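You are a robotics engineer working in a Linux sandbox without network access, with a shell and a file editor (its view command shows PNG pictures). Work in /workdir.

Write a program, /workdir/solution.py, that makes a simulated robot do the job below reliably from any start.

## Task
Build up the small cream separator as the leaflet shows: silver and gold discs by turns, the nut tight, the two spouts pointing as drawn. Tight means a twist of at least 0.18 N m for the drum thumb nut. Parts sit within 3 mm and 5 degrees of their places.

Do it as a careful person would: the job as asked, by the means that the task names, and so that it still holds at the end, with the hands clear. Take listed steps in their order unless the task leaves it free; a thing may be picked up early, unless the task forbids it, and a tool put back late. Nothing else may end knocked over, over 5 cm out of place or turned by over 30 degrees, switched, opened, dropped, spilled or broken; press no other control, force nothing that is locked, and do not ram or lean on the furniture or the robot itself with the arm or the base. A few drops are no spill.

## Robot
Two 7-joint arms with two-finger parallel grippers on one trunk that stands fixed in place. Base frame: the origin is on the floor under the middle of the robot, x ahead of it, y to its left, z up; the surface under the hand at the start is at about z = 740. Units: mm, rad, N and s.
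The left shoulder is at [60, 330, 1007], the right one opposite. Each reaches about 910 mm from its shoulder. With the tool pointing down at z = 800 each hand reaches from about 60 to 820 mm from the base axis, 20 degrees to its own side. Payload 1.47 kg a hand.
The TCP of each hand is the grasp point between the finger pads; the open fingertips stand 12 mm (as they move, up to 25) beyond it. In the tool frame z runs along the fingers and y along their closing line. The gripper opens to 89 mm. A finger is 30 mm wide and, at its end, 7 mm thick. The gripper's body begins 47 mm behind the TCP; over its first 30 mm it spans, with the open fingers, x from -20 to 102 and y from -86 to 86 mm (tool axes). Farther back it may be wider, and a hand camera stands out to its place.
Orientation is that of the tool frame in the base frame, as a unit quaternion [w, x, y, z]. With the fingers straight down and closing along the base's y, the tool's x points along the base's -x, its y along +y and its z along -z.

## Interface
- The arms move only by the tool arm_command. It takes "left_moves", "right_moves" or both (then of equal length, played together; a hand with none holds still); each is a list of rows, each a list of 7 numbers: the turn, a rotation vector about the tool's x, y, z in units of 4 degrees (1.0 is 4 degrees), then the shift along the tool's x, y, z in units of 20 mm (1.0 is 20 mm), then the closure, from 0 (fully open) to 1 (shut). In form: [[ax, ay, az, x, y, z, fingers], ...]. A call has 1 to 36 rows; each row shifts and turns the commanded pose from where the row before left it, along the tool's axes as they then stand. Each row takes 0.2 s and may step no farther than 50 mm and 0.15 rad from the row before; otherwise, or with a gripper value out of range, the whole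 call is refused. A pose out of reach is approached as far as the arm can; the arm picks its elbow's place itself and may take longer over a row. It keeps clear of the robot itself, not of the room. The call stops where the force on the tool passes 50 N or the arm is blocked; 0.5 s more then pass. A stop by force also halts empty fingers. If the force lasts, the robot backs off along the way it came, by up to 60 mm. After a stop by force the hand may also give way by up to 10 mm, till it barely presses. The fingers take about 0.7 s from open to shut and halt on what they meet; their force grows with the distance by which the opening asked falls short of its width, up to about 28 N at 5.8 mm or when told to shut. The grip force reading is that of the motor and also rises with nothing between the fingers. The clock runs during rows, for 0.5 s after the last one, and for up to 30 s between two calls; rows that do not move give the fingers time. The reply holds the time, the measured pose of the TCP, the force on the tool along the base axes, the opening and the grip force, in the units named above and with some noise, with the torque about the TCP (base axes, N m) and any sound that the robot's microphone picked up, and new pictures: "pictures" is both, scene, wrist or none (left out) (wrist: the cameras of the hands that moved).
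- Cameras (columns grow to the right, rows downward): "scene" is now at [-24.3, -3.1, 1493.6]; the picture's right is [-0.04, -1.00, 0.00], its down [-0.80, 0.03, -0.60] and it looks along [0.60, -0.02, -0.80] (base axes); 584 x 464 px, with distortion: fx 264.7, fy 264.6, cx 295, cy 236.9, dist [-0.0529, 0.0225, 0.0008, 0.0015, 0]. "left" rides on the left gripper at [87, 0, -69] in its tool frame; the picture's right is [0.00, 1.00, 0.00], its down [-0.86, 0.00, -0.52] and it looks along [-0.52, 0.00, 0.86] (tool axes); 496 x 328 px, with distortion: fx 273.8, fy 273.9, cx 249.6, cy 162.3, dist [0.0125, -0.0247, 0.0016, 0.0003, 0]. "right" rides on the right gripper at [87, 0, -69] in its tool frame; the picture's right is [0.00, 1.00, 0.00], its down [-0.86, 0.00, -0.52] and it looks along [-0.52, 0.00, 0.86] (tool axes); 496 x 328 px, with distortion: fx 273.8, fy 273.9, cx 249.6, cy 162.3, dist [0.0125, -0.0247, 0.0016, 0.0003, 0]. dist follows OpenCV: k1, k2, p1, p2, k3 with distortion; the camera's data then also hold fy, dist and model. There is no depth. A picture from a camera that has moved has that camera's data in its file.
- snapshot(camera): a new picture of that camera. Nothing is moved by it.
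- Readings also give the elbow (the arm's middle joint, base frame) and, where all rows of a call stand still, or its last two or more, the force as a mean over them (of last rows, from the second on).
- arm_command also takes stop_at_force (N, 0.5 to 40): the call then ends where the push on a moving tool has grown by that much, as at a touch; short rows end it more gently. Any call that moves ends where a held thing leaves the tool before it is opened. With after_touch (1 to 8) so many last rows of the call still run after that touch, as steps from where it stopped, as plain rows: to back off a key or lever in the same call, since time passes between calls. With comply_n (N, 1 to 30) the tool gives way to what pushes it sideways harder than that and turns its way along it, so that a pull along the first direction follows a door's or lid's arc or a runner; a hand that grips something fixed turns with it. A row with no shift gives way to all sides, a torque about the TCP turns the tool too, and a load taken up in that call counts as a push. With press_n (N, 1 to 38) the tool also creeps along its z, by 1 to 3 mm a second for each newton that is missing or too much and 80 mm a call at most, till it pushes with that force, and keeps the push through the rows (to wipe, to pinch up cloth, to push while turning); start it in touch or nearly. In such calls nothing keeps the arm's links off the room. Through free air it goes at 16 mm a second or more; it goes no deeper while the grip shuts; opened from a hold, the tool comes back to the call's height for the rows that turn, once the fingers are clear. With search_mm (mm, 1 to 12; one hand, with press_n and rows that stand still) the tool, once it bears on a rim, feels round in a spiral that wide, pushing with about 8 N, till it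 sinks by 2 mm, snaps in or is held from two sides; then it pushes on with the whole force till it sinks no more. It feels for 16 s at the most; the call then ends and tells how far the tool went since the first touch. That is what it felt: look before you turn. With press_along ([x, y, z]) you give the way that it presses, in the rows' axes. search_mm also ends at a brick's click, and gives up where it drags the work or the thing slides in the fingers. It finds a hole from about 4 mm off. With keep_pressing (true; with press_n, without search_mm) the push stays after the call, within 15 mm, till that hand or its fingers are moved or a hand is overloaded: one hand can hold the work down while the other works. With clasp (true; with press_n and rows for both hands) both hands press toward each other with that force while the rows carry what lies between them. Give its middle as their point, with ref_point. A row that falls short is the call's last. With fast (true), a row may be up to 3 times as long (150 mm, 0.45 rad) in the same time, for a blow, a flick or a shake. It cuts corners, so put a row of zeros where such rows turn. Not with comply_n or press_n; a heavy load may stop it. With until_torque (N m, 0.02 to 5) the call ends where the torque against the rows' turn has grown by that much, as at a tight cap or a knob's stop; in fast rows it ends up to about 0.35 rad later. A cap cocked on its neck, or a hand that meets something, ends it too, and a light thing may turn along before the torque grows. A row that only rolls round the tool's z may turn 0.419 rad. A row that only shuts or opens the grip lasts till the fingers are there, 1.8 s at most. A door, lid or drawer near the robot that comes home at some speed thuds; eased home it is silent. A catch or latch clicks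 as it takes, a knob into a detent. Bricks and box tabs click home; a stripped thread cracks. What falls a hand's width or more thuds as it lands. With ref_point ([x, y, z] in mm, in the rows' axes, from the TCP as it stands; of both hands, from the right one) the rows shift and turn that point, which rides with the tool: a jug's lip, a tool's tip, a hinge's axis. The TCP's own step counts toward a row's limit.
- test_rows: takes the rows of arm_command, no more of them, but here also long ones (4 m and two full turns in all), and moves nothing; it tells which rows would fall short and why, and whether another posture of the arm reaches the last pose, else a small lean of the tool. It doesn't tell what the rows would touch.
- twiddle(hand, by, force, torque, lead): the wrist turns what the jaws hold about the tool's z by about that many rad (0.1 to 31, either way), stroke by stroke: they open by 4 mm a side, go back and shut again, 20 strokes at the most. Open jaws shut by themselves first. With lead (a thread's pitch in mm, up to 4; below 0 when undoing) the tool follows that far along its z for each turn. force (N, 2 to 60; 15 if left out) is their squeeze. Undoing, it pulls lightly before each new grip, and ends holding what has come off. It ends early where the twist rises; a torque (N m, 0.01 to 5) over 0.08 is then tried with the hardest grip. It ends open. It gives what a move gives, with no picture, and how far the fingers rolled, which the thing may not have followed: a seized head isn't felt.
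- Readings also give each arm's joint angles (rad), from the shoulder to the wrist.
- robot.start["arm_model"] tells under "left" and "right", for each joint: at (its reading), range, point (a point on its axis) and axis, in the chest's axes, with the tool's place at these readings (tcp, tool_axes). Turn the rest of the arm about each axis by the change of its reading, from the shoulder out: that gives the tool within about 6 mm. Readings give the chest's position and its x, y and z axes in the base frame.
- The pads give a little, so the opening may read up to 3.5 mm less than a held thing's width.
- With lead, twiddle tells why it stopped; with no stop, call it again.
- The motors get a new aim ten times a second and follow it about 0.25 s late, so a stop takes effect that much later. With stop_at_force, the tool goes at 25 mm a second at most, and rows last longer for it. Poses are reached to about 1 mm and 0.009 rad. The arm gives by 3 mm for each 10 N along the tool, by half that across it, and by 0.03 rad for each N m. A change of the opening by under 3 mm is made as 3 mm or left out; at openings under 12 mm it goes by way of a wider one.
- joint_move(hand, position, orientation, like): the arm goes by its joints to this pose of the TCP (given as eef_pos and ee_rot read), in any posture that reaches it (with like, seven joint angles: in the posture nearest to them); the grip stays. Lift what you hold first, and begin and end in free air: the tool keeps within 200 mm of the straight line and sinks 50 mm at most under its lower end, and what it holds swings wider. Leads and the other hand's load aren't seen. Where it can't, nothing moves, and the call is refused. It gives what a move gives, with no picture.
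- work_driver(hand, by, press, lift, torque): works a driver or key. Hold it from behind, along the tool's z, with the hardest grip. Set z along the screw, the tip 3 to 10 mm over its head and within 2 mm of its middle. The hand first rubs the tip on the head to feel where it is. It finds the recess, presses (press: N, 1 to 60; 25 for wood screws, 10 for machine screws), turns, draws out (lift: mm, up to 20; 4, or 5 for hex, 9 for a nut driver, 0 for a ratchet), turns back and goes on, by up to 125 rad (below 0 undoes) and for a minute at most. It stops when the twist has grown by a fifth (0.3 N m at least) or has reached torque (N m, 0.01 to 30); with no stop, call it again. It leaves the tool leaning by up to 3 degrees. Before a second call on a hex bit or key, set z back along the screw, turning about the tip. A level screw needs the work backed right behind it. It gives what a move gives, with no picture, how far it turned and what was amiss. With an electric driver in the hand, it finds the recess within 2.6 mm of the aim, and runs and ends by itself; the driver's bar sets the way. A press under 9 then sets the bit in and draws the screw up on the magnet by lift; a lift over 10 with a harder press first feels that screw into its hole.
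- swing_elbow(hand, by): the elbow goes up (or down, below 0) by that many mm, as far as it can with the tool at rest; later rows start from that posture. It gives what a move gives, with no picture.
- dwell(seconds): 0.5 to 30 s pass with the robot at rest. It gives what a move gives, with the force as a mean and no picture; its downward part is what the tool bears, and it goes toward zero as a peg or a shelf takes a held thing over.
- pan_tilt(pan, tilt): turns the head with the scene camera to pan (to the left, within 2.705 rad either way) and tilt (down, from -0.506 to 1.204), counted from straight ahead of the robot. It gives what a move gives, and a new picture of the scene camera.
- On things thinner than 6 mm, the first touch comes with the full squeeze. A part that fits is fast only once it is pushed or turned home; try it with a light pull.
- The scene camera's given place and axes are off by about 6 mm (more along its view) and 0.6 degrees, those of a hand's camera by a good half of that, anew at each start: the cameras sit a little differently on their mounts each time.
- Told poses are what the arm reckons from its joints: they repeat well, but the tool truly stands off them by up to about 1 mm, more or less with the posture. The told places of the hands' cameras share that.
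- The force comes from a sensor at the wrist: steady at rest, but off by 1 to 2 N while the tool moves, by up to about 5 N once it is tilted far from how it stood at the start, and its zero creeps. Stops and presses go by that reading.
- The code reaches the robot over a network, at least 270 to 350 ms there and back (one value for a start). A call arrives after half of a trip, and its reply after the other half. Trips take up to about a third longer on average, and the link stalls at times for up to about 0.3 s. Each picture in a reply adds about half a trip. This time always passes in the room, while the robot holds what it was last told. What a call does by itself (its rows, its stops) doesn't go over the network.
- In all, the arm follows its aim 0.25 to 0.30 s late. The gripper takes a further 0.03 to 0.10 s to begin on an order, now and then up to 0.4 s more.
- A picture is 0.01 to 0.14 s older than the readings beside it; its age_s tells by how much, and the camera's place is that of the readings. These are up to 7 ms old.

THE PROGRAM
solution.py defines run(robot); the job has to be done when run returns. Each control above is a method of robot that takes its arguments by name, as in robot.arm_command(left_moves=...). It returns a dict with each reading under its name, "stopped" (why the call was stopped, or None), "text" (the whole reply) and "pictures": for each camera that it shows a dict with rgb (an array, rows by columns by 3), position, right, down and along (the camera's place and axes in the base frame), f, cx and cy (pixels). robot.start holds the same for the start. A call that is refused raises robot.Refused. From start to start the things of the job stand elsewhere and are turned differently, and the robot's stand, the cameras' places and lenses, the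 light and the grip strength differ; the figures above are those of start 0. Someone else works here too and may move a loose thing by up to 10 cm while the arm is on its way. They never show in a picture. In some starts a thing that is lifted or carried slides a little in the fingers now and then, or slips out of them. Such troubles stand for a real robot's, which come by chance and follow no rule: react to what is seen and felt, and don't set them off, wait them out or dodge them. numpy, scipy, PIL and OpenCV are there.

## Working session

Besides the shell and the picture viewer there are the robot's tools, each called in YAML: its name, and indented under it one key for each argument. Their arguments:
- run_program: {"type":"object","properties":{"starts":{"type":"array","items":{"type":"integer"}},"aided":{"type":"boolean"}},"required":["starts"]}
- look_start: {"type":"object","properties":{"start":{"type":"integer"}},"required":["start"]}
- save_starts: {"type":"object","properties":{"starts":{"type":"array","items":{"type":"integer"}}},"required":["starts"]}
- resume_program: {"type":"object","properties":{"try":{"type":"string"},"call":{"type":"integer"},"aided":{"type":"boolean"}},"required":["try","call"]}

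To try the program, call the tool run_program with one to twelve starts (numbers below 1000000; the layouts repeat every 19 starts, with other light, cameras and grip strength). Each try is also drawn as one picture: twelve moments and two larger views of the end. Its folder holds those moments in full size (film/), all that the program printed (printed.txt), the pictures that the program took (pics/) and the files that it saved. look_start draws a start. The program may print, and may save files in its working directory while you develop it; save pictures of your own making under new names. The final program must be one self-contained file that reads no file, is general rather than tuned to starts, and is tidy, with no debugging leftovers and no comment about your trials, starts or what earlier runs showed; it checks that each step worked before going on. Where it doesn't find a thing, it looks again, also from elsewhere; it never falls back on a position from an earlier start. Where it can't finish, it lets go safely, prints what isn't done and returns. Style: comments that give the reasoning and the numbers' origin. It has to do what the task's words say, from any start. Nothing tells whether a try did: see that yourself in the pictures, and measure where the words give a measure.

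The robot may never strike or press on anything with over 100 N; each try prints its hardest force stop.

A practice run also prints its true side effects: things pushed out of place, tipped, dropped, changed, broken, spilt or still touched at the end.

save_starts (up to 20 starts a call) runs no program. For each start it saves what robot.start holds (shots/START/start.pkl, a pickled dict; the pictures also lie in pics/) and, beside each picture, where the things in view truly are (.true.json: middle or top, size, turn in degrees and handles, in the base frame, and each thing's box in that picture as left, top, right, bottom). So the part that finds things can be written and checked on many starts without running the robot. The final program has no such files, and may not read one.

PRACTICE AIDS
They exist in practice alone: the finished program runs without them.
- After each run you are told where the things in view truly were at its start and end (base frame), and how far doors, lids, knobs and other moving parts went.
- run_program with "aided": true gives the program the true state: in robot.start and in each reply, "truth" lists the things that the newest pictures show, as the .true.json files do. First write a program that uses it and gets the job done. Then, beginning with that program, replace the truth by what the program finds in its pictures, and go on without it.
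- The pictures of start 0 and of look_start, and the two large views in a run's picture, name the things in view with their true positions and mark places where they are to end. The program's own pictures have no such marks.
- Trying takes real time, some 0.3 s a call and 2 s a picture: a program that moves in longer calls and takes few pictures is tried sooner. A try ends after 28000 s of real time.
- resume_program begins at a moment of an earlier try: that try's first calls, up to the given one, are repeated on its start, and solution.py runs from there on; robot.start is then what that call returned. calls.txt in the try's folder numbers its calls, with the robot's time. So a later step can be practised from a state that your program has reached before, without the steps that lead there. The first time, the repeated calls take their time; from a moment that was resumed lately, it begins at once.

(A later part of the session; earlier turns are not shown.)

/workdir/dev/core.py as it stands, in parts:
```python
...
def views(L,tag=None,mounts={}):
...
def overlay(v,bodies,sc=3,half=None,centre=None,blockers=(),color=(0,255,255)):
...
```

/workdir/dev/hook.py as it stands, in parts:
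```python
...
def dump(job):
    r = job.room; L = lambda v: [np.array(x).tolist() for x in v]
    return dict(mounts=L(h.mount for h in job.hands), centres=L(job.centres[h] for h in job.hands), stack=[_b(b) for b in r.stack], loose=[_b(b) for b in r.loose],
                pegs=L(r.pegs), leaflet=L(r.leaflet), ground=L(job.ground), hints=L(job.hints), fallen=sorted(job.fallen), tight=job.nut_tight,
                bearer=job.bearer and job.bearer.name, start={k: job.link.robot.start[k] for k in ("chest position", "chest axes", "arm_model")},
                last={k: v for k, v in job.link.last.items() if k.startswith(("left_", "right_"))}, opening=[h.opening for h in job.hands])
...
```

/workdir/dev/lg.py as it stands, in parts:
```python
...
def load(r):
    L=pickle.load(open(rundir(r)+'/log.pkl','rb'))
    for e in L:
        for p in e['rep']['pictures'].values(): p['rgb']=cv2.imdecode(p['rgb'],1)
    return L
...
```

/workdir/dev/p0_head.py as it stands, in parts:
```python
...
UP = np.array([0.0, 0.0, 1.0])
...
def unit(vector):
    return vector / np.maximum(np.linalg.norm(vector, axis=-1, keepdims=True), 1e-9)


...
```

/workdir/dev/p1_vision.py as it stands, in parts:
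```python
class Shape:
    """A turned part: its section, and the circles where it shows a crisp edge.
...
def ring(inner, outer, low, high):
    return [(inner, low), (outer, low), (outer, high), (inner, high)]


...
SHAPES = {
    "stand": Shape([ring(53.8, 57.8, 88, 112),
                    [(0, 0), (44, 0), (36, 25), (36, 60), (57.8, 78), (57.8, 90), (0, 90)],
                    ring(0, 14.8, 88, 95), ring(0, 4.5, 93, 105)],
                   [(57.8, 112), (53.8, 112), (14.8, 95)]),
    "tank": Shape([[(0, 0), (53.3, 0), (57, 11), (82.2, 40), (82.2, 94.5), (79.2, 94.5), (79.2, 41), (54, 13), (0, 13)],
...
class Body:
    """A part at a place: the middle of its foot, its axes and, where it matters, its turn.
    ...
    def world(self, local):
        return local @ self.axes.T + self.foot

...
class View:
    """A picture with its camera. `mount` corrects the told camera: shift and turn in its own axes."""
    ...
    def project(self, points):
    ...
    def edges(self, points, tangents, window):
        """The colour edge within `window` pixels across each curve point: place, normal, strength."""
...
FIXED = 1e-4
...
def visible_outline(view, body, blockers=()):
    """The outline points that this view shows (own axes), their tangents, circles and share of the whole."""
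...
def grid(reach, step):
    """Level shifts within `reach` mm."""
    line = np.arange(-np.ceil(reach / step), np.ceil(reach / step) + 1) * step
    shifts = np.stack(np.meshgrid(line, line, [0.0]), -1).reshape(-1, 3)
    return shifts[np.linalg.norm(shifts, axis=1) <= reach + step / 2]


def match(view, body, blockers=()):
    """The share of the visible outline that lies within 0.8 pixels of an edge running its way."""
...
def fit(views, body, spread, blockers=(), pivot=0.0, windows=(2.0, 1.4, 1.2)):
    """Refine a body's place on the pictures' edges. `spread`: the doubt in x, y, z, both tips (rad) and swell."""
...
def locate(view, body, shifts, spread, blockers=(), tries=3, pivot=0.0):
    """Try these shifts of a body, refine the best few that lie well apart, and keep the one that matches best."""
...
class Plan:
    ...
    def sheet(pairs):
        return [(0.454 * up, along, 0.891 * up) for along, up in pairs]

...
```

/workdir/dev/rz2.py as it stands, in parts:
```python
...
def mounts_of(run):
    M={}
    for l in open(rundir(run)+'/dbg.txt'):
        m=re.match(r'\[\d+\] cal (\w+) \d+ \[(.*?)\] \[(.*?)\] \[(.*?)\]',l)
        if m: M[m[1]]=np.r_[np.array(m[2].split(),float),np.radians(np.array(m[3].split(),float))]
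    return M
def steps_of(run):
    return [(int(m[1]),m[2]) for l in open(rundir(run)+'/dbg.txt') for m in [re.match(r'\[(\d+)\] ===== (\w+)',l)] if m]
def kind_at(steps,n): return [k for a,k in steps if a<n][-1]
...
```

```bash
cd /workdir/dev; cat p3_room.py
```

```text
def apart(middles, radii, cylinders):
    """For each pose (first axis), the least distance between its balls and upright cylinders."""
    x, y, radius, top = cylinders.T
    beside = np.hypot(middles[..., 0, None] - x, middles[..., 1, None] - y) - radius
    above = middles[..., 2, None] - top
    distance = np.where((beside > 0) & (above > 0), np.hypot(beside, above), np.maximum(beside, above))
    return (distance.min(2) - radii).min(1)


class Room:
    """What stands on the table, and the ways past it."""

    def __init__(self, hands):
        self.hands = hands
        self.stack, self.loose, self.pegs = [], [], []
        self.leaflet = self.latest = None
        self.rim_turn, self.failed, self.nut_axis = 0.0, [], UP

    def cylinders(self, without=()):
        """Everything but these bodies.

        A missing part may stand anywhere, so the table then counts as full to the
        tank's height, and the stack as bearing the part that was last brought to it.
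        """
        bodies = self.stack + self.loose
        lacking = len(bodies) + sum(hand.load is not None for hand in self.hands) <= len(STEPS)
        bodies += [self.latest] if lacking and self.latest else []
        found = [footprint(body) for body in bodies if body not in without]
        found += [[(*peg[:2], 7, TABLE + 41), (*peg[:2], 56, BOARD)] for peg in self.pegs
                  if not any(np.linalg.norm(body.foot - peg) < 8 for body in without)]
        return np.vstack(found + [(600, 0, 2000, TABLE + 112 if lacking else 0)])

    def off_axis(self, point):
        return np.linalg.norm(point[:2] - self.stack[0].foot[:2])

    def axis_of(self, body):
        """Where a part's upper end points. The nut's ends look alike, so it goes by what was last known, else up."""
        axis = body.axes[:, 2]
        return -axis if body.kind == "nut" and axis @ (self.nut_axis + 0.3 * UP) < 0 else axis

    def off_leaflet(self, points):
        """From these points to the leaning sheet or what is behind it, less 25 mm for the head camera's error."""
        middle, angle = self.leaflet
        back, along, up = np.moveaxis((points - middle) @ np.array([toward(angle), toward(angle + 90), UP]).T, -1, 0)
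        return np.linalg.norm(np.maximum([0.454 * up - 0.891 * back, abs(along) - 210, up - 265], 0), axis=0) - 25

    def clearance(self, hand, poses, gap, near=(), load=None):
        """The least distance from the hand to anything, for each pose. The fingers may be at the bodies `near`."""
        middles, radii = hand.balls(poses, gap)
        body, fingers = slice(FINGER_BALLS, None), slice(FINGER_BALLS)
        others = everything = self.cylinders([one for one in near if one.tip_angle() > 20])
        if near:
            # What the last of them lies on is no more in the fingers' way than the table is.
            others = self.cylinders(near)
            others[others[:, 3] < near[-1].lowest() + 2.5, 3] = 0
        distances = [apart(middles[:, body], radii[body], everything) + 5,
                     (middles[:, body, 2] - radii[body]).min(1) - TABLE,
                     apart(middles[:, fingers], radii[fingers], others),
                     (self.off_leaflet(middles) - radii).min(1)]
        if not near:
            distances.append((middles[:, fingers, 2] - radii[fingers]).min(1) - TABLE)
        if load is not None:
            feet = poses[:, :3] + tool_axes(poses) @ load.foot
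            distances += [apart(feet[:, None], 0, others + [0, 0, load.shape.radius, 0]),
                          self.off_leaflet(feet) - load.shape.radius]
            if load.kind in TROUGHS:
                trough = feet[:, None] + toward(load.yaw + poses[:, 3])[:, None] * np.array([70, 90, 110])[:, None]
                distances += [apart(trough + 18 * UP, 14, others), self.off_leaflet(trough).min(1) - 14]
        return np.minimum.reduce(distances)

    def note_peg(self, place):
        self.pegs = [peg for peg in self.pegs if np.linalg.norm(peg - place) > 40] + [place.copy()]

    def by_pegs(self, point):
        """Whether a point is on or at the pegs' board, whose corners lie 65 mm from the nearest peg."""
        return any(np.linalg.norm(point - peg) < 90 for peg in self.pegs)

    def free_pegs(self):
        return [peg for peg in self.pegs if all(np.linalg.norm(peg - body.foot) > 50 for body in self.loose)]

    def free_places(self, body, ground, room):
        """Places on the table with this much room round them, the nearest to a body first.

        Any point midway between two places where things have stood (`ground`) is sure to be on the table.
        """
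        middles = (np.array(ground)[:, None, :2] + np.array(ground)[:, :2]).reshape(-1, 2) / 2
        middles = np.unique(np.round(middles / 20) * 20, axis=0)
        middles = np.c_[middles, np.full(len(middles), TABLE)]
        free = np.minimum(apart(middles[:, None] - 100 * UP, 0, self.cylinders([body])[:-1]), self.off_leaflet(middles))
        return sorted(middles[free > room], key=lambda place: np.linalg.norm(place - body.foot))

    def low_ways(self, start, goal, load):
        """Ways for a held part that rise only beside the goal, the safest first.

        Should the part slip, a short fall on the bare table leaves it upright,
        while a fall on another part makes it tumble.
        """
        back, ways = bearing(start - goal), []
        others = self.cylinders()[:-1] + [0, 0, load.shape.radius, 0]
        for up, angle, beside, bend in product((0, 25, 60, 100), (0, 40, -40, 80, -80), (90, 135),
                                               (0, 80, -80, 160, -160)):
            first, high = raised(start, up), goal + np.r_[(load.shape.radius + beside) * toward(back + angle), 0, 0, 0]
            low = np.r_[high[:2], min(first[2], high[2]), high[3:]]
            ways.append([start, first, (first + low) / 2 + np.r_[bend * toward(back + 90), 0, 0, 0], low, high, goal])

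        def risk(way):
            feet = between(way, 15, 90)
            feet = feet[:, :3] + tool_axes(feet) @ load.foot
            over = apart((feet * [1, 1, 0])[:, None], 0, others) < 0
            return (0.3 + np.minimum(feet[:, 2] - TABLE, 90) / 90 + 3 * over).sum()

        return sorted(ways, key=risk)

    @staticmethod
    def short_ways(hand, start, goal):
        """Ways up, across and down, the shortest first."""
        rises, middle = (0, 30, 60, 100, 150, 210, 280), (start + goal) / 2
        inward = np.r_[-toward(hand.outward(middle)), 0, 0, 0]
        stops = [[]] + [[raised(middle, up) + back * inward] for up in (60, 160, 260) for back in (-90, 0, 110)]
        if hand.load is None:
            stops += [[raised(middle * [1, 1, 1, 1, 0, 0], up)] for up in (0, 100)]
        ways = [[start, raised(start, up), *stop, raised(goal, down), goal]
                for up, down, stop in product(rises, rises, stops)]
        return sorted(ways, key=lambda way: np.linalg.norm(np.diff(way, axis=0)[:, :3], axis=1).sum() + 20 * len(way))

    def route(self, hand, start, goal, gap, load=None):
        """The best way that is in reach and keeps 18 mm off everything, or at need 8 mm; or None."""
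        ends, tested = np.array([start, goal]), {}
        room = self.clearance(hand, ends, gap, load=load)
        least = {bent: min(0, hand.slack(ends, bent).min() - 1) for bent in (5, None)}

        def free(a, b, margin, bent):
            key = (a.tobytes(), b.tobytes(), margin, bent)
            if key not in tested:
                poses = between([a, b], 20, 10)
                tested[key] = (hand.slack(poses, bent).min() >= least[bent]
                               and self.clearance(hand, poses, gap, load=load).min() >= margin)
            return tested[key]

        ways = self.short_ways(hand, start, goal)
        if load is not None and self.off_axis(goal) < 80 < self.off_axis(start):
            ways = self.low_ways(start, goal, load) + ways
        for across, bent in ((18, 5), (18, None), (8, None)):
            for way in ways:
                # Only a leg straight up or down may pass as near to things as its end does.
                margins = [min(room[0] - 2, 0)] + [across] * (len(way) - 3)
                margins.append(min(room[1] - 2, 0 if np.allclose(way[-2][:2], goal[:2]) else across))
                if all(free(a, b, margin, bent) for a, b, margin in zip(way[:-1], way[1:], margins)):
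                    return way[1:]
        return None


# From this far over its grip the open fingers clear a part, and the camera shows all of it.
LOOK_RISE = 65


class Grip:
    """How a kind of part is held (mm, degrees).

    width: between the pads. spare: how much wider they come down. low: the
    lowest finger corner over the part's foot. depth: how far behind the
    fingertips the part's axis crosses the pads. aside: from that axis to the
    TCP, for a wall that is pinched. lean: the most that the tool may lean.
    """

    def __init__(self, width, spare, low, depth, lean, aside=0.0):
        self.width, self.opening, self.low, self.depth = width, min(width + spare, OPEN), low, depth
        self.lean, self.aside, self.rise = lean, aside, LOOK_RISE

    def height(self, lean):
        """The height of the held point over the foot, and how far toward the pad's low corner it lies."""
        back, angle = -6 * np.clip(lean / 15, -1, 1), np.radians(abs(lean))
        return self.low + self.depth * np.cos(angle) + (15 - abs(back)) * np.sin(angle), back

    def poses(self, foot, headings, lean, side):
        height, back = self.height(lean)
        poses = np.zeros((len(headings), 6))
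        poses[:, 3], poses[:, 4] = headings, lean
        held = [back, side * self.aside, finger_reach(self.width) - self.depth]
        poses[:, :3] = foot + height * UP - tool_axes(poses) @ held
        return poses


# The widths are those of the shapes above; the leans are as far as the hand stays clear of the part itself.
DISC_GRIP = Grip(56, 18, -7, 5, 40)
GRIPS = {
    "base": Grip(14, 26, 44, 12, 48),
    "silver": DISC_GRIP,
    "gold": DISC_GRIP,
    "top": Grip(22.4, 24, 17.5, 6, 32),
    "hood": Grip(67.6, 21, 16, 8, 40),
    "nut": Grip(26.4, 22, 3, 5, 40),
    "milk": Grip(5, 13, 24, 8, 32, 54.3),
    "cream": Grip(5, 13, 24, 8, 32, 54.3),
    "chamber": Grip(5, 13, 29, 8, 32, 54.3),
    "float": Grip(13.6, 22, 12.5, 6, 32),
    "tank": Grip(23.6, 30, 83, 10, 52),
}
# A disc that lies on the table offers only its 1.5 mm rim to the very fingertips.
FLAT_GRIP = Grip(56, 8, 1, 0.8, 0)
LEANS = (0, 8, 16, 24, 32, 40, 46, 52, -8, -16, -24)


def grip_for(body):
    return FLAT_GRIP if GRIPS[body.kind] is DISC_GRIP and body.foot[2] < PEG_SHOULDER - 4 else GRIPS[body.kind]


class Transfer:
    """One hand's way to take a part with a grip and to set it down at a target, over which it first rises by `lift`."""

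    def __init__(self, hand, grip, body, pick, target, place, lift, cost):
        self.hand, self.grip, self.body, self.pick = hand, grip, body, pick
        self.target, self.place, self.lift, self.cost = target, place, lift, cost


def pose_costs(room, hand, poses, rise, gap, near, least):
    """How awkward it is to come down to each pose; infinite if it is out of reach or within `least` mm of a thing."""
    slack = np.minimum(hand.slack(poses), hand.slack(raised(poses, rise)))
    costs, good = np.full(len(poses), np.inf), slack > 3
    if good.any():
        clear = np.minimum.reduce([room.clearance(hand, raised(poses[good], up), gap, near) for up in (0, 30)])
        costs[good] = np.where(clear > least, 0.08 * abs(poses[good, 3] - hand.outward(poses[good]))
                               + 0.04 * np.maximum(-hand.side * poses[good, 1], 0)
                               - 0.25 * np.minimum(slack[good], 35) - 2.0 * np.minimum(clear, 10), np.inf)
    # Each failure makes poses like it dearer, so that the next try goes about it differently.
    for pose in room.failed:
        costs += 8 * (abs(poses - pose) < [40, 40, 40, 25, 12, 90]).all(1)
    return costs


def plan_transfer(room, hand, body, target, lift, upright, least):
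    """This hand's ways to take a standing part to the place of `target`, the easiest for each lean.

    The tool keeps its lean, so the part stays upright. If the target has a yaw,
    the part has to end at it, give or take the turns after which it repeats.
    """
    grip = grip_for(body)
    stack = room.stack + [body] if room.off_axis(target.foot) < 20 else [target]
    source = room.stack + [body] if room.off_axis(body.foot) < 60 else [body]
    headings = hand.outward(body.foot) + np.arange(-140.0, 141, 10)
    if grip is FLAT_GRIP:
        headings += wrap(room.rim_turn - headings, 30)
    ends, allowed = hand.outward(target.foot) + np.arange(-140.0, 141, 10), True
    if target.yaw is not None:
        turn = target.yaw - body.yaw
        ends += wrap(headings[0] + turn - ends[0], 10)
        allowed = abs(wrap(ends - headings[:, None] - turn, PERIODS[body.kind])) < 1
    leans = [lean for lean in LEANS if abs(lean) <= (0 if upright else grip.lean)]
    for lean, side in product(leans, (-1, 1) if grip.aside else (0,)):
        picks, places = grip.poses(body.foot, headings, lean, side), grip.poses(target.foot, ends, lean, side)
        first = pose_costs(room, hand, picks, grip.rise, grip.opening, source, least)
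        # The camera should see the part past its neighbours.
        eyes = picks[:, :3] + tool_axes(picks) @ CAMERA
        sight = np.linspace(eyes, np.tile(body.at(body.shape.height), (len(eyes), 1)), 7, axis=1)
        first += 30 * (apart(sight, 6, room.cylinders(source)) < 0)
        if body.kind in TROUGHS:
            first[abs(wrap(headings + 90 * side - body.yaw)) < 40] = np.inf
        if np.isfinite(first).any():
            total = first[:, None] + pose_costs(room, hand, places, lift, grip.width + 12, stack, least)
            total = np.where(allowed, total + 0.02 * abs(ends - headings[:, None]) + max(0.6 * lean, -lean), np.inf)
            i, j = np.unravel_index(total.argmin(), total.shape)
            if np.isfinite(total[i, j]):
                yield Transfer(hand, grip, body, picks[i], target, places[j], lift, total[i, j])


class Pinch:
    """A grip across a part's widest circle, which lies `height` over its foot, for a part that lies anyhow."""

    aside = 0.0

    def __init__(self, width, height, rise=LOOK_RISE):
        self.width, self.height, self.opening, self.rise = width, height, min(width + 18, OPEN), rise
        # A part that is pinched at its very foot can be rolled further on that edge, turning between the pads.
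        self.rolls = height < 1

    def poses(self, body, headings, leans, twist):
        """Tool poses at these angles, then twisted about the part's axis; and how deep the pads take the circle.

        That is up to 8 mm, as far as the fingers' low corner stays 1.5 mm over the floor.
        """
        centre, angles = body.at(self.height), np.c_[np.zeros((len(leans), 3)), headings, leans, 0 * leans]
        axes = Rotation.from_rotvec(twist * body.axes[:, 2], degrees=True).as_matrix() @ tool_axes(angles)
        back = 6 * np.clip(axes[:, 2, 0] / -0.25, -1, 1)
        corner = abs(axes[:, 2, 0]) * (15 - abs(back)) + abs(axes[:, 2, 1]) * (self.opening / 2 + 7)
        depths = np.minimum((centre[2] - corner - body.lowest() - 1.5) / np.maximum(-axes[:, 2, 2], 0.01), 8)
        points = centre - np.einsum("nij,nj->ni", axes, np.c_[back, 0 * back, finger_reach(self.width) - depths])
        return np.array([pose_of(*one) for one in zip(points, axes, headings)]), depths


DISC_PINCH = Pinch(56, 0.75)
PINCHES = {"base": Pinch(67.6, 3.5), "silver": DISC_PINCH, "gold": DISC_PINCH, "top": Pinch(56.6, 0.75),
           "hood": Pinch(67.6, 16), "nut": Pinch(26.4, 6.5), "float": Pinch(49.2, 5)}
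# A nut that stands on an end is pinched near the upper one, where the fingers have room to lean far.
# A hand that leans so far sees it only from a lesser height.
END_PINCH = Pinch(26.4, 11, 40)
# A disc that is rolled down to this tilt falls onto its foot, as it topples only at 73 degrees.
ROLLED = 38.0


def pinch_for(body):
    return END_PINCH if body.kind == "nut" and body.tip_angle() < 20 else PINCHES[body.kind]


def pinch_picks(room, hand, body, headings, leans, least):
    """For each heading and lean, the cost and the pose of the best pinch of a fallen part."""
    pinch = pinch_for(body)
    near = room.stack + [body] if room.off_axis(body.at(pinch.height)) < 60 else [body]
    best, picks = np.full(len(leans), np.inf), np.zeros((len(leans), 6))
    for twist in (0,) if abs(body.axes[2, 2]) > 0.99 else (0, 18, -18, 35, -35):
        poses, depths = pinch.poses(body, headings, leans, twist)
        costs = pose_costs(room, hand, poses, pinch.rise, pinch.opening, near, least)
        costs += 4 * (8 - depths) + 0.3 * abs(twist)
        better = (costs < best) & (depths > 1.5)
        best[better], picks[better] = costs[better], poses[better]
    return best, picks


def pinch_releases(room, hand, kind, places, leans):
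    """Costs and poses for letting go, by place, heading and lean: as low as leaves the hand 6 mm over the table."""
    pinch = PINCHES[kind]
    spots = np.array([(*place, hand.outward(place) + turn, lean, 0)
                      for place in places for turn in range(-180, 180, 15) for lean in leans])
    balls = hand_balls(pinch.opening)
    spots[:, 2] += 6 + (balls[:, 3] - tool_axes(spots)[:, 2] @ balls[:, :3].T).max(1)
    ahead = np.c_[toward(spots[:, 3]), 0 * spots[:, :3]]
    # Rolling a disc on its edge takes the hand up to 22 mm ahead or back.
    ends = [raised(spots + far * ahead, abs(far) / 2) for far in ((-22, 0, 22) if pinch.rolls else (0,))]
    costs = np.maximum.reduce([pose_costs(room, hand, poses, 60, pinch.opening, [Body(kind, places[0])], 4.0)
                               for poses in ends])
    return costs.reshape(len(places), -1, len(leans)), spots.reshape(len(places), -1, len(leans), 6)


def plan_righting(room, hand, body, places, least):
    """This hand's ways to swing a fallen part about its level diameter and to let it go nearly upright.

    From there it rocks onto its foot. Where the hand has no room for the swing,
    the part is just laid where the hand could lean over it by 60 degrees.
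    """
    pinch, shape, axis = pinch_for(body), body.shape, room.axis_of(body)
    centre, leans = body.at(pinch.height), np.arange(-60.0, 86, 5)
    turns = np.arange(0.0, 360, 15) if abs(axis[2]) > 0.99 else bearing(axis) + np.array([0, 180])
    headings, tilts = np.array(list(product(hand.outward(centre) + wrap(turns - hand.outward(centre)), leans))).T
    first, picks = pinch_picks(room, hand, body, headings, tilts, least)
    if not np.isfinite(first).any():
        return
    second, spots = pinch_releases(room, hand, body.kind, places, leans)
    roomy = second[..., list(leans).index(60)]
    hull = (shape.hull - pinch.height * UP) * (axis @ body.axes[:, 2])
    topples = np.degrees(np.arctan2(shape.radius, shape.height / 2))
    for index in np.nonzero(np.isfinite(first))[0]:
        pick, cost, tilt = picks[index], first[index], tilts[index]
        tip = np.degrees(np.arctan2(axis @ toward(headings[index]), axis[2]))
        over = (centre - pick[:3]) @ tool_axes(pick)
        for number, lean in enumerate(leans):
            costs, left = second[..., number], wrap(tip - lean + tilt)
            if lean == tilt and abs(left) > topples - 10:
                costs = costs + 300 + (roomy if tip < 0 or abs(tip) > 170 else np.roll(roomy, 12, axis=1))
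            elif abs(left) > (95 if pinch.rolls else max(topples - 10, abs(tip) - 90)):
                continue
            place = spots[..., number, :].reshape(-1, 6)[costs.argmin()]
            last = np.radians(min(abs(left), ROLLED) if pinch.rolls and abs(left) <= 95 else left)
            lowest = (hull @ [np.sin(last), 0, np.cos(last)]).min()
            drop = max(place[2] + tool_axes(place)[2] @ over + lowest - TABLE, 0)
            total = (cost + costs.min() + max(abs(left) - 12, 0.2 * abs(left)) + 0.15 * (abs(tilt) + abs(lean))
                     + (4.0 if pinch.rolls else 0.8) * drop)
            if np.isfinite(total):
                yield Transfer(hand, pinch, body, pick, Body(body.kind, np.r_[place[:2], TABLE]), place, 60, total)
```

```bash
cd /workdir/dev; cat rz2.py | head -60; cat core.py | head -50; python3 - <<'E'
from lg import *
L=load('36:72')
for e in L[210:224]:
    t=[x for x in e['rep'].get('truth',[]) or [] if x['name']=='float']
    print(e['n'],e['tag'],list(e['rep']['pictures']),t[:1], e['rep'].get('right_eef_pos'))
E
```

```text
from rz import *
import re
def mounts_of(run):
    M={}
    for l in open(rundir(run)+'/dbg.txt'):
        m=re.match(r'\[\d+\] cal (\w+) \d+ \[(.*?)\] \[(.*?)\] \[(.*?)\]',l)
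        if m: M[m[1]]=np.r_[np.array(m[2].split(),float),np.radians(np.array(m[3].split(),float))]
    return M
def steps_of(run):
    return [(int(m[1]),m[2]) for l in open(rundir(run)+'/dbg.txt') for m in [re.match(r'\[(\d+)\] ===== (\w+)',l)] if m]
def kind_at(steps,n): return [k for a,k in steps if a<n][-1]
INV={v:k for k,v in TNAMES.items()}; INV['gold']='cone disc'
def true_body(L,v,kind,near):
    T=[t for t in L[v.n-1]['rep']['truth'] if t['name']==INV[kind]]
    if not T: return None
    t=min(T,key=lambda t:np.linalg.norm(np.array(t['centre'])-near))
    f=np.r_[t['centre'][:2],t['foot_top_z'][0]]
    if kind in TROUGHS: f=f-33*toward(t['yaw'])
    return Body(kind,f,yaw=t['yaw'])
RUNS=[f'10:{s}' for s in (1,2,3,7,9)]
if __name__=='__main__':
    D={}
    for run in RUNS:
        L=load(run); M=mounts_of(run); S=steps_of(run)
        for tag in('look','down'):
            for v in views(L,tag,M):
                k=kind_at(S,v.n); b=true_body(L,v,k,v.tool[:3]+tool_axes(v.tool)[:,2]*20-(65*UP if tag=='look' else 0))
                if b is None: continue
                D.setdefault(k,[]).append((v,fit(v,b,[1,1,.01,1e-4,1e-4])))
    ims=[]
    for k,p in D.items():
        print(k,len(p),np.unique([round(b.foot[2]) for _,b in p]),SHAPES[k].circles.tolist()); h=SHAPES[k].height; ims.append(rzmap(p[:90],SHAPES[k].radius+4,-3 if h<80 else h-45,h+6))
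    sheet(ims,'/workdir/tmp/a.png',3,list(D))
    for run in RUNS[1:4]:
        L=load(run); seen={}
        for e in L:
            for t in e['rep'].get('truth',[]): 
                if t['foot_top_z'][0]>800 and t['name']!='cone disc': seen[t['name']]=(t['foot_top_z'],t['size'],t['yaw'],t['tilt'])
        print(run,seen)
from lg import *
for f in sorted(glob.glob('/workdir/dev/p[0-9]_*.py')): exec(compile(open(f).read(),f,'exec'))
def tool_of(rep,h):
    p=np.array(rep[h+'_eef_pos'],float); return pose_of(p,Rotation.from_quat(np.roll(rep[h+'_ee_rot'],-1)).as_matrix(),0)
def views(L,tag=None,mounts={}):
    out=[]; last={}
    for e in L:
        last={**last,**e['rep']}
        for c,p in e['rep']['pictures'].items():
            if tag is None or e['tag']==tag:
                v=View(p) if c=='scene' else View(p,mounts.get(c,np.zeros(6)),tool_of(last,c),last[c+'_finger_gap'])
                v.cam=c; v.n=e['n']; out.append(v)
    return out
def truth(s):
    seen={}
    for c in ['scene','left','right']:
        for t in json.load(open(f'/workdir/shots/{s%19}/pics/000_{c}.true.json'))['things']: seen[(t['name'],tuple(t['centre']))]=t
    return list(seen.values())
STAND={0:(550,0),1:(500,-100),2:(600,-150),3:(650,-100),4:(550,-150),5:(600,-150),6:(550,-150),7:(600,-100),9:(650,-100),10:(500,-100),11:(450,-50),12:(550,-100),13:(500,-100),14:(650,-150),15:(550,0),16:(550,0),17:(550,-50),18:(600,-100)}
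SURV=[1,3,4,5,6,7,9,10,11,13,16,18]
def overlay(v,bodies,sc=3,half=None,centre=None,blockers=(),color=(0,255,255)):
    im=cv2.resize(v.rgb.clip(0,255).astype(np.uint8),None,fx=sc,fy=sc,interpolation=cv2.INTER_CUBIC)
    for b in bodies:
        pts,_,_,_=visible_outline(v,b,blockers)
        for p in (v.project(b.world(pts))+.5)*sc-.5:
            cv2.circle(im,tuple(int(x) for x in np.round(p)),0 if sc<3 else 1,color,-1)
    if half:
        c=v.project((bodies[0].at(bodies[0].shape.height*.8) if centre is None else centre)[None])[0]*sc
        im=cv2.getRectSubPix(im,(int(2*half*sc),int(2*half*sc)),tuple(float(x) for x in np.round(c)))
    return im
TNAMES={'drum base':'base','cone disc':'silver','top disc':'top','drum hood':'hood','milk spout':'milk','cream spout':'cream','float chamber':'chamber','float':'float','milk tank':'tank','drum thumb nut':'nut'}
def true_bodies(s):
    out=[]
    for t in truth(s):
        if t['name'] in TNAMES:
            k=TNAMES[t['name']]; f=np.r_[t['centre'][:2],t['foot_top_z'][0]]
            if k in('milk','cream'): f=f-33*toward(t['yaw'])
            out.append(Body(k,f,yaw=t['yaw']))
    if STAND.get(s%19): out.append(Body('stand',[*STAND[s%19],740],yaw=0))
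    return out
TAG=[""]
def dbg(*a):
    if os.environ.get("V"): print(*[np.round(v,1) if isinstance(v,(np.ndarray,float,np.floating)) else v for v in a])
STAND[8]=(600,-100)
class FakeRobot:
    Refused=KeyError
    def __init__(s,n): s.start=pickle.load(open(f'/workdir/shots/{n%19}/start.pkl','rb'))
211 look ['right'] [{'name': 'float', 'centre': [696.0, -393.0, 752.0], 'size': [50.0, 50.0, 24.0], 'yaw': -65.0, 'tilt': 0, 'foot_top_z': [740.0, 764.0]}] [695.4, -394.4, 844.2]
212 down [] [{'name': 'float', 'centre': [696.0, -393.0, 752.0], 'size': [50.0, 50.0, 24.0], 'yaw': -65.0, 'tilt': 0, 'foot_top_z': [740.0, 764.0]}] [696.3, -394.6, 833.4]
213 down ['right'] [{'name': 'float', 'centre': [696.0, -393.0, 752.0], 'size': [50.0, 50.0, 24.0], 'yaw': -65.0, 'tilt': 0, 'foot_top_z': [740.0, 764.0]}] [695.6, -395.0, 779.0]
214 shut ['right'] [{'name': 'float', 'centre': [696.0, -393.0, 752.0], 'size': [50.0, 50.0, 24.0], 'yaw': -65.0, 'tilt': 0, 'foot_top_z': [740.0, 764.0]}] [696.1, -394.1, 779.8]
215 lift ['right'] [{'name': 'float', 'centre': [696.0, -394.0, 781.0], 'size': [50.0, 50.0, 24.0], 'yaw': -65.0, 'tilt': 0, 'foot_top_z': [769.0, 793.0]}] [696.5, -394.5, 809.1]
216 hover ['right'] [{'name': 'float', 'centre': [550.0, -1.0, 985.0], 'size': [50.0, 50.0, 24.0], 'yaw': 4.0, 'tilt': 0, 'foot_top_z': [973.0, 997.0]}] [550.7, -0.9, 1012.3]
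217 place ['right'] [{'name': 'float', 'centre': [552.0, 1.0, 971.0], 'size': [50.0, 50.0, 24.0], 'yaw': 4.0, 'tilt': 0, 'foot_top_z': [959.0, 983.0]}] [552.2, 0.8, 998.4]
218 place [] [{'name': 'float', 'centre': [552.0, 1.0, 969.0], 'size': [50.0, 50.0, 24.0], 'yaw': 4.0, 'tilt': 1, 'foot_top_z': [956.0, 981.0]}] [552.4, 1.1, 996.5]
219 place [] [{'name': 'float', 'centre': [551.0, 0.0, 951.0], 'size': [50.0, 50.0, 24.0], 'yaw': 4.0, 'tilt': 1, 'foot_top_z': [939.0, 963.0]}] [551.8, 0.5, 978.7]
220 place [] [{'name': 'float', 'centre': [552.0, 0.0, 935.0], 'size': [50.0, 50.0, 24.0], 'yaw': 4.0, 'tilt': 0, 'foot_top_z': [923.0, 947.0]}] [552.1, 0.6, 962.5]
221 release [] [{'name': 'float', 'centre': [552.0, 0.0, 935.0], 'size': [50.0, 50.0, 24.0], 'yaw': 4.0, 'tilt': 0, 'foot_top_z': [923.0, 947.0]}] [552.1, 0.6, 962.5]
222 release [] [{'name': 'float', 'centre': [552.0, 0.0, 935.0], 'size': [50.0, 50.0, 24.0], 'yaw': 4.0, 'tilt': 0, 'foot_top_z': [923.0, 947.0]}] [552.3, 0.6, 1002.1]
223 check ['right'] [{'name': 'float', 'centre': [552.0, 0.0, 935.0], 'size': [50.0, 50.0, 24.0], 'yaw': 4.0, 'tilt': 0, 'foot_top_z': [923.0, 947.0]}] [558.4, 4.3, 1040.0]
224 look [] [{'name': 'float', 'centre': [552.0, 0.0, 935.0], 'size': [50.0, 50.0, 24.0], 'yaw': 4.0, 'tilt': 0, 'foot_top_z': [923.0, 947.0]}] [339.9, -559.7, 1070.6]
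```

```bash
cd /workdir/dev; cat rz.py; cat > fl.py <<'E'
from rz2 import *
RUNS=[f'33:{s}' for s in range(55,67) if s!=60]+[f'36:{s}' for s in range(67,79)]
D=[]
for run in RUNS:
    L=load(run); M=mounts_of(run); S=steps_of(run)
    for v in views(L,None,M):
        tag=L[v.n-1]['tag']
        if tag in('look','down','shut','lift','hover','place','check') and kind_at(S,v.n)=='float':
            t=[t for t in L[v.n-1]['rep']['truth'] if t['name']=='float']
            if t: D.append((run,tag,v,Body('float',np.r_[t[0]['centre'][:2],t[0]['centre'][2]-12])))
pickle.dump([(r,t,v.picture,M,v.tool,v.gap,v.n,v.eye,v.axes,b.foot) for r,t,v,b in D],open('/workdir/tmp/fl.pkl','wb'))
ims=[overlay(v,[b],3,95) for r,t,v,b in D if r in('36:72','36:71') and t in('look','down','shut','lift','hover','check')]
sheet(ims,'/workdir/tmp/a.png',4)
E
python3 fl.py
```

```text
from core import *
import sys
def rzmap(pairs,rmax,z0,z1,st=.25):
    R=np.arange(2,rmax,st); Z=np.arange(z0,z1,.5); A=np.arange(0,360,10.); acc=np.zeros((len(Z),len(R)))
    for v,b in pairs:
        P=b.world(R[None,:,None,None]*toward(A)+Z[:,None,None,None]*UP); T=toward(A+90)@b.axes.T
        n=v.normals(P,T); px=v.project(P).reshape(len(Z),-1,2); n=n.reshape(len(Z),-1,2)
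        d=np.linalg.norm(v.sample(v.rgb,px+.5*n,cv2.INTER_CUBIC)-v.sample(v.rgb,px-.5*n,cv2.INTER_CUBIC),axis=2)*v.sample(v.clear,px,0)
        acc+=(d/(d+15)).reshape(len(Z),len(R),-1).mean(2)
    acc/=len(pairs)
    pk=(acc==ndimage.maximum_filter(acc,(9,5)))&(acc>.6*acc.max())
    print(sorted([(float(R[j]),float(Z[i]),round(float(acc[i,j]),2)) for i,j in zip(*np.nonzero(pk))],key=lambda t:-t[2])[:10])
    return cv2.applyColorMap(cv2.resize((acc[::-1]/acc.max()*255).astype(np.uint8),None,fx=2,fy=4),cv2.COLORMAP_TURBO)[...,::-1]
if __name__=='__main__':
    M=pickle.load(open('mounts.pkl','rb')); D={}
    for s in SURV:
        L=load(f'7:{s}'); B=true_bodies(s); mm={h:M[s,h] for h in('left','right')}
        for v in views(L,'survey',mm)+views(L,'cal',mm):
            for b in B:
                if b.kind not in('cream','milk','chamber','tank','stand'): continue
                if visible_outline(v,b,[o for o in B if o is not b and np.linalg.norm(o.foot-b.foot)<200])[3]<.5: continue
                D.setdefault(b.kind,[]).append((v,fit(v,b,[2,2,.5,1e-4,1e-4])))
    ims=[]
    for k,p in D.items():
        print(k,len(p)); h=SHAPES[k].height; ims.append(rzmap(p[:90],SHAPES[k].radius+5,-3 if h<60 else h-45,h+8))
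    sheet(ims,'/workdir/tmp/a.png',3,list(D))
```

View /workdir/tmp/a.png

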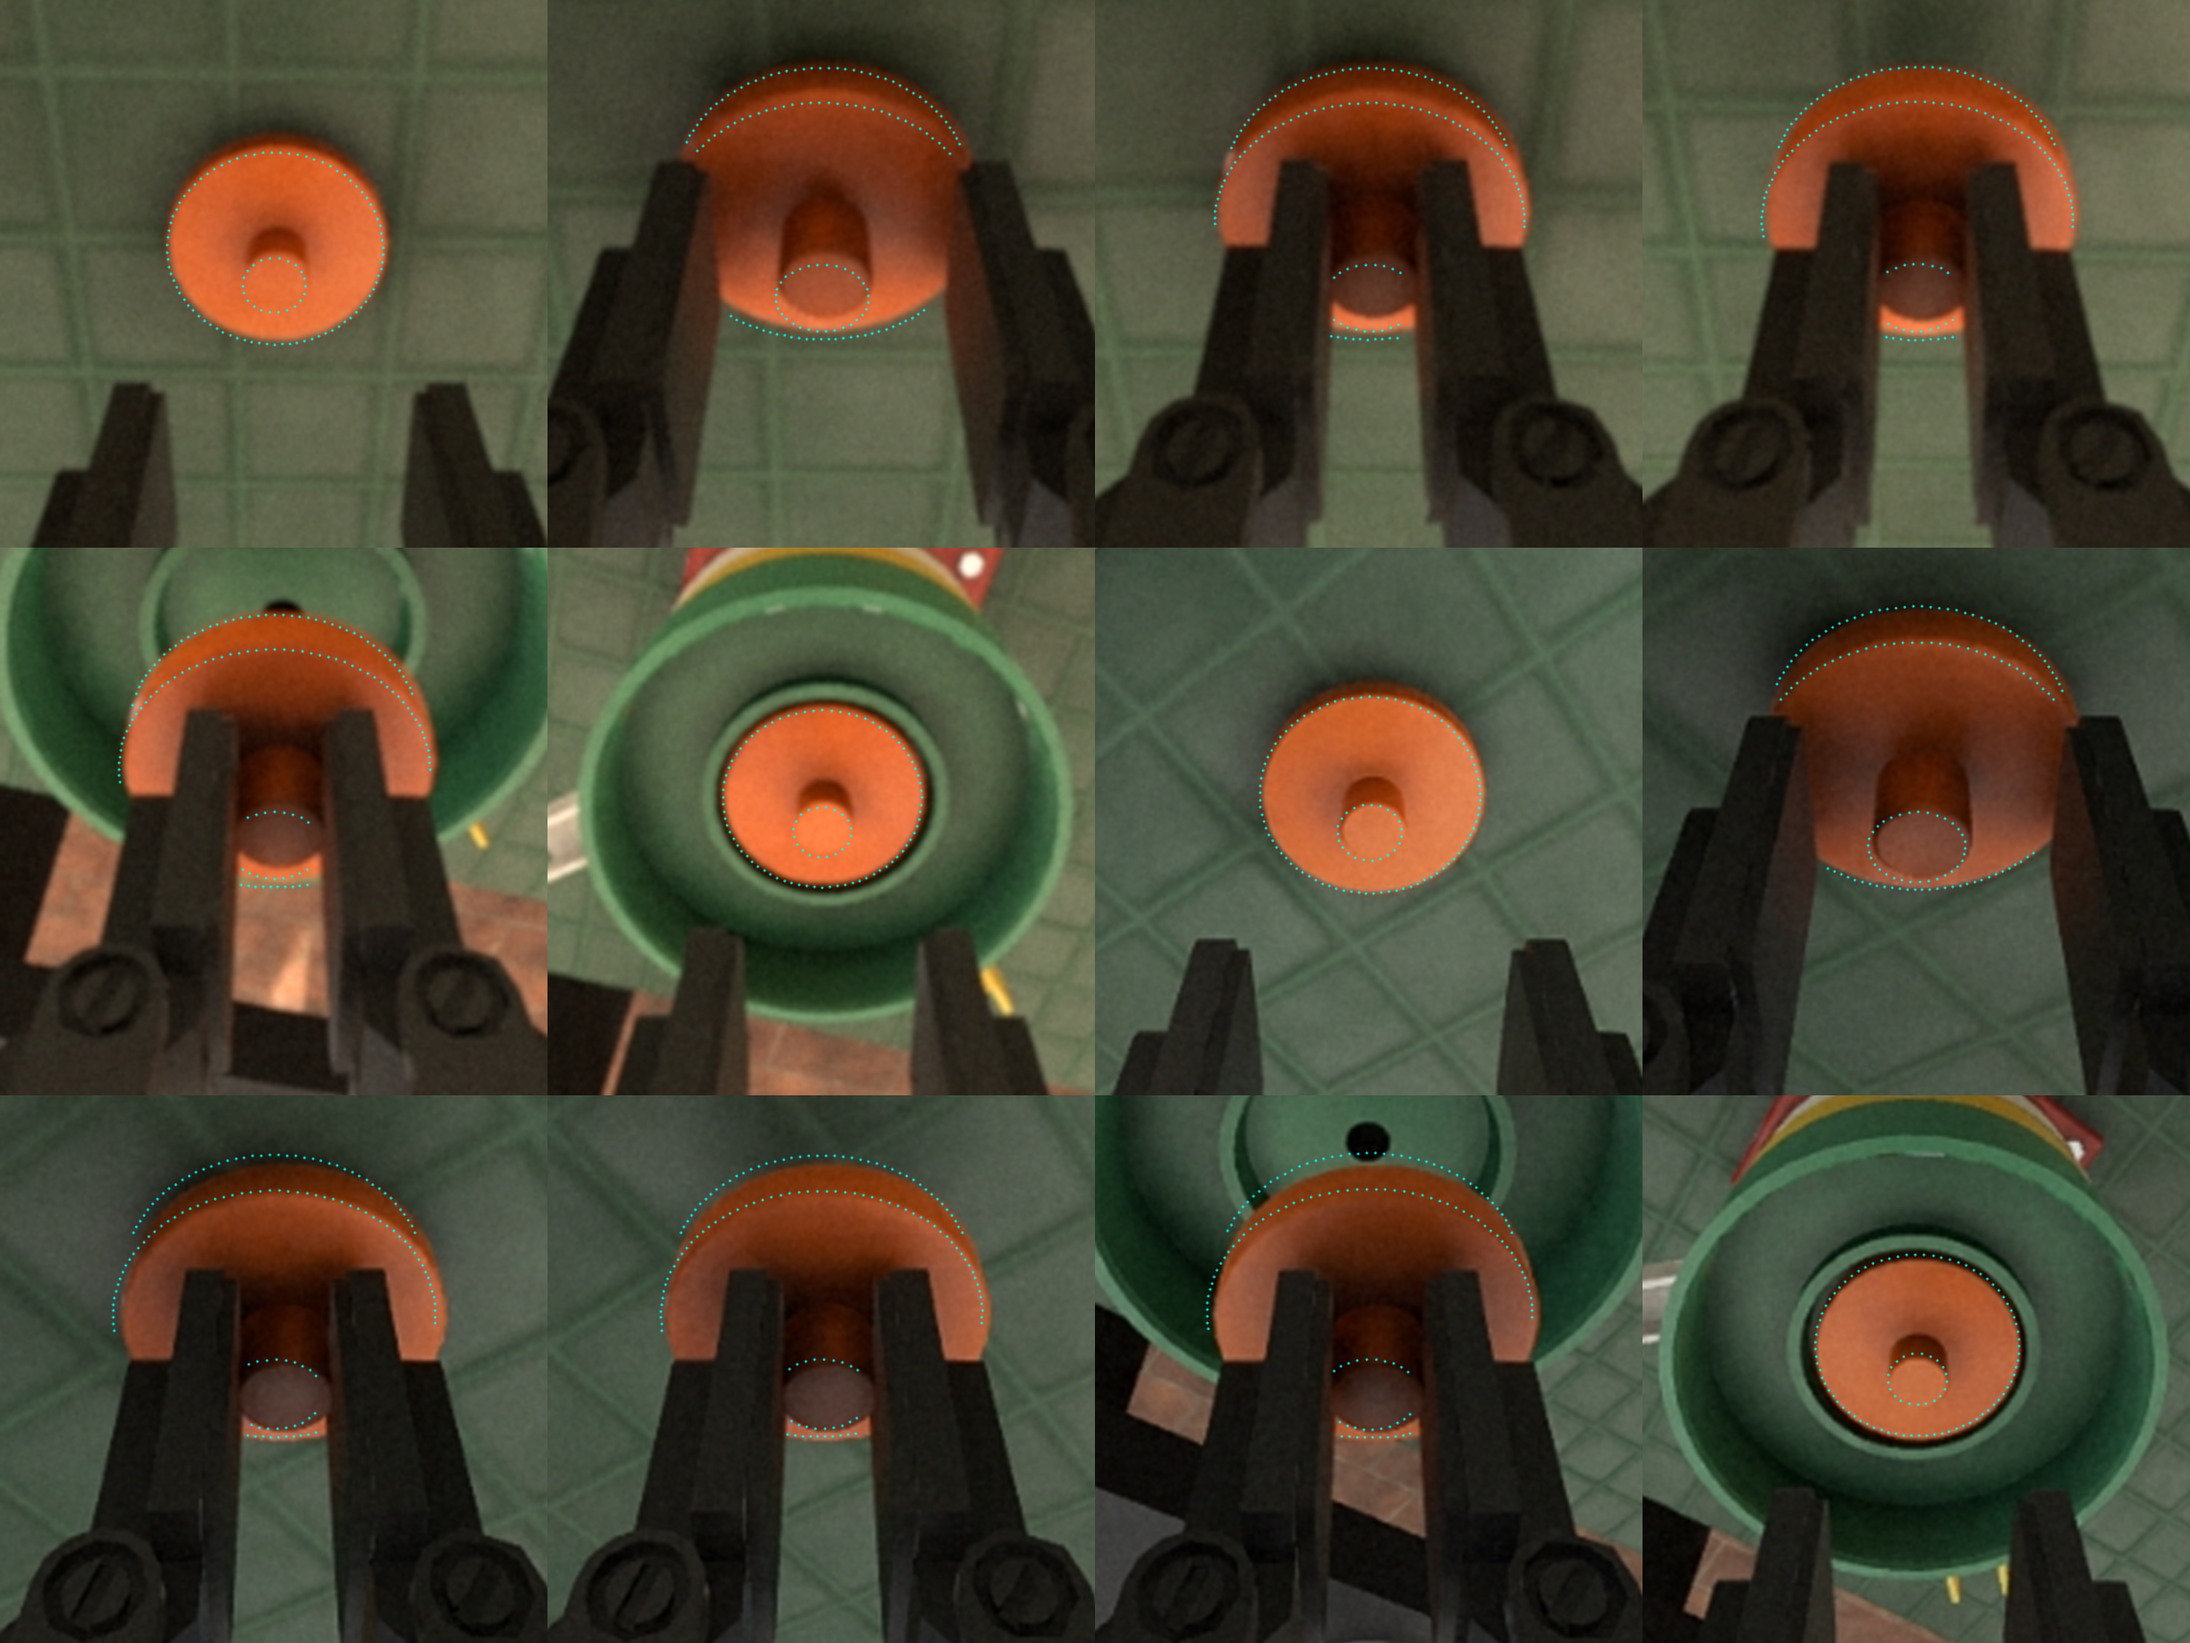

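```bash
cd /workdir/dev; cat > fl2.py <<'E'
from rz2 import *
from scipy.optimize import least_squares
def loadD():
    D=[]
    for r,t,pic,M,tool,gap,n,eye,axes,foot in pickle.load(open('/workdir/tmp/fl.pkl','rb')):
        v=View(pic,np.zeros(6),tool,gap); v.eye,v.axes,v.n=eye,axes,n; D.append((r,t,v,foot))
    return D
def setshape(p):
    SHAPES['float']=Shape([ring(0,p[0],0,p[1]),ring(0,p[2],p[1],p[3])],[(p[0],p[1]),(p[2],p[3])],[(p[4],p[5])])
if __name__=='__main__':
  D=loadD(); p=np.array([24.7,8,6.9,23.5,24.7,0.])
  for it in range(4):
    setshape(p); S=[]; 
    for r in sorted({d[0] for d in D}):
        for grp in (('look','down'),('check',)):
            dd=[d for d in D if d[0]==r and d[1] in grp]
            if not dd: continue
            dd=dd[-len(grp):]
            b=Body('float',dd[0][3]); 
            b=locate(dd[-1][2],b,grid(3,.5),(1,1,.3,FIXED,FIXED,FIXED))
            b=fit([d[2] for d in dd],b,(1,1,.7,FIXED,FIXED,FIXED))
            ss=[]
            for d in dd:
                v=d[2]; pts,tan,num,_=visible_outline(v,b); f,nm,st=v.edges(b.world(pts),tan,1.5)
                ss.append((v,unit(pts*[1,1,0]),num,f,nm*(st/(st+6))[:,None]))
            S.append((b.foot,dd[0][3],ss,[match(d[2],b) for d in dd]))
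    def res(x):
        out=[]; R=np.array([x[0],x[2],x[4]]); H=np.array([x[1],x[3],x[5]])
        for (foot,tr,ss,_),dx in zip(S,x[6:].reshape(-1,3)):
            for v,u,num,f,nm in ss: out.append(((v.project(foot+dx+u*R[num,None]+H[num,None]*UP)-f)*nm).sum(1))
            out.append((foot+dx-tr)*[1,1,1.5]); 
        return np.concatenate(out+[[x[5]*5]])
    x=least_squares(res,np.r_[p,np.zeros(3*len(S))],loss='soft_l1',f_scale=.4).x; p=x[:6]
    E=np.array([s[0]-s[1] for s in S])+x[6:].reshape(-1,3)
    print(p,'err',E.mean(0),E.std(0),'merit',np.mean([m for s in S for m in s[3]]))
E
python3 fl2.py
```

```text
[24.85  8.25  6.97 23.29 24.97  0.25] err [-0.27  0.09  0.06] [0.66 0.69 0.47] merit 0.7259117861579564
[24.86  8.17  6.87 22.8  25.    0.17] err [-0.32  0.08  0.06] [0.65 0.7  0.48] merit 0.7679039552712832
[24.87  8.15  6.69 22.39 25.01  0.17] err [-0.33  0.09  0.06] [0.66 0.7  0.46] merit 0.7969515610839542
[24.86  8.2   6.58 22.28 25.    0.23] err [-0.3   0.09  0.07] [0.65 0.7  0.46] merit 0.8640969559072001
```

```bash
cd /workdir/dev; sed -i 's/p=np.array(\[24.7,8,6.9,23.5,24.7,0.\])/p=np.array([24.9,8,6.6,22,25,0.])/' fl2.py; python3 fl2.py
```

```text
[24.85  8.24  6.55 22.29 24.99  0.26] err [-0.28  0.09  0.07] [0.65 0.7  0.46] merit 0.8854380991290235
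[24.84  8.27  6.53 22.3  24.98  0.27] err [-0.27  0.1   0.07] [0.65 0.69 0.46] merit 0.8918125759666246
[24.84  8.27  6.52 22.3  24.99  0.29] err [-0.26  0.1   0.07] [0.65 0.7  0.46] merit 0.8908235510820982
[24.84  8.28  6.52 22.3  24.98  0.29] err [-0.26  0.1   0.07] [0.65 0.69 0.46] merit 0.8916903340600806
```

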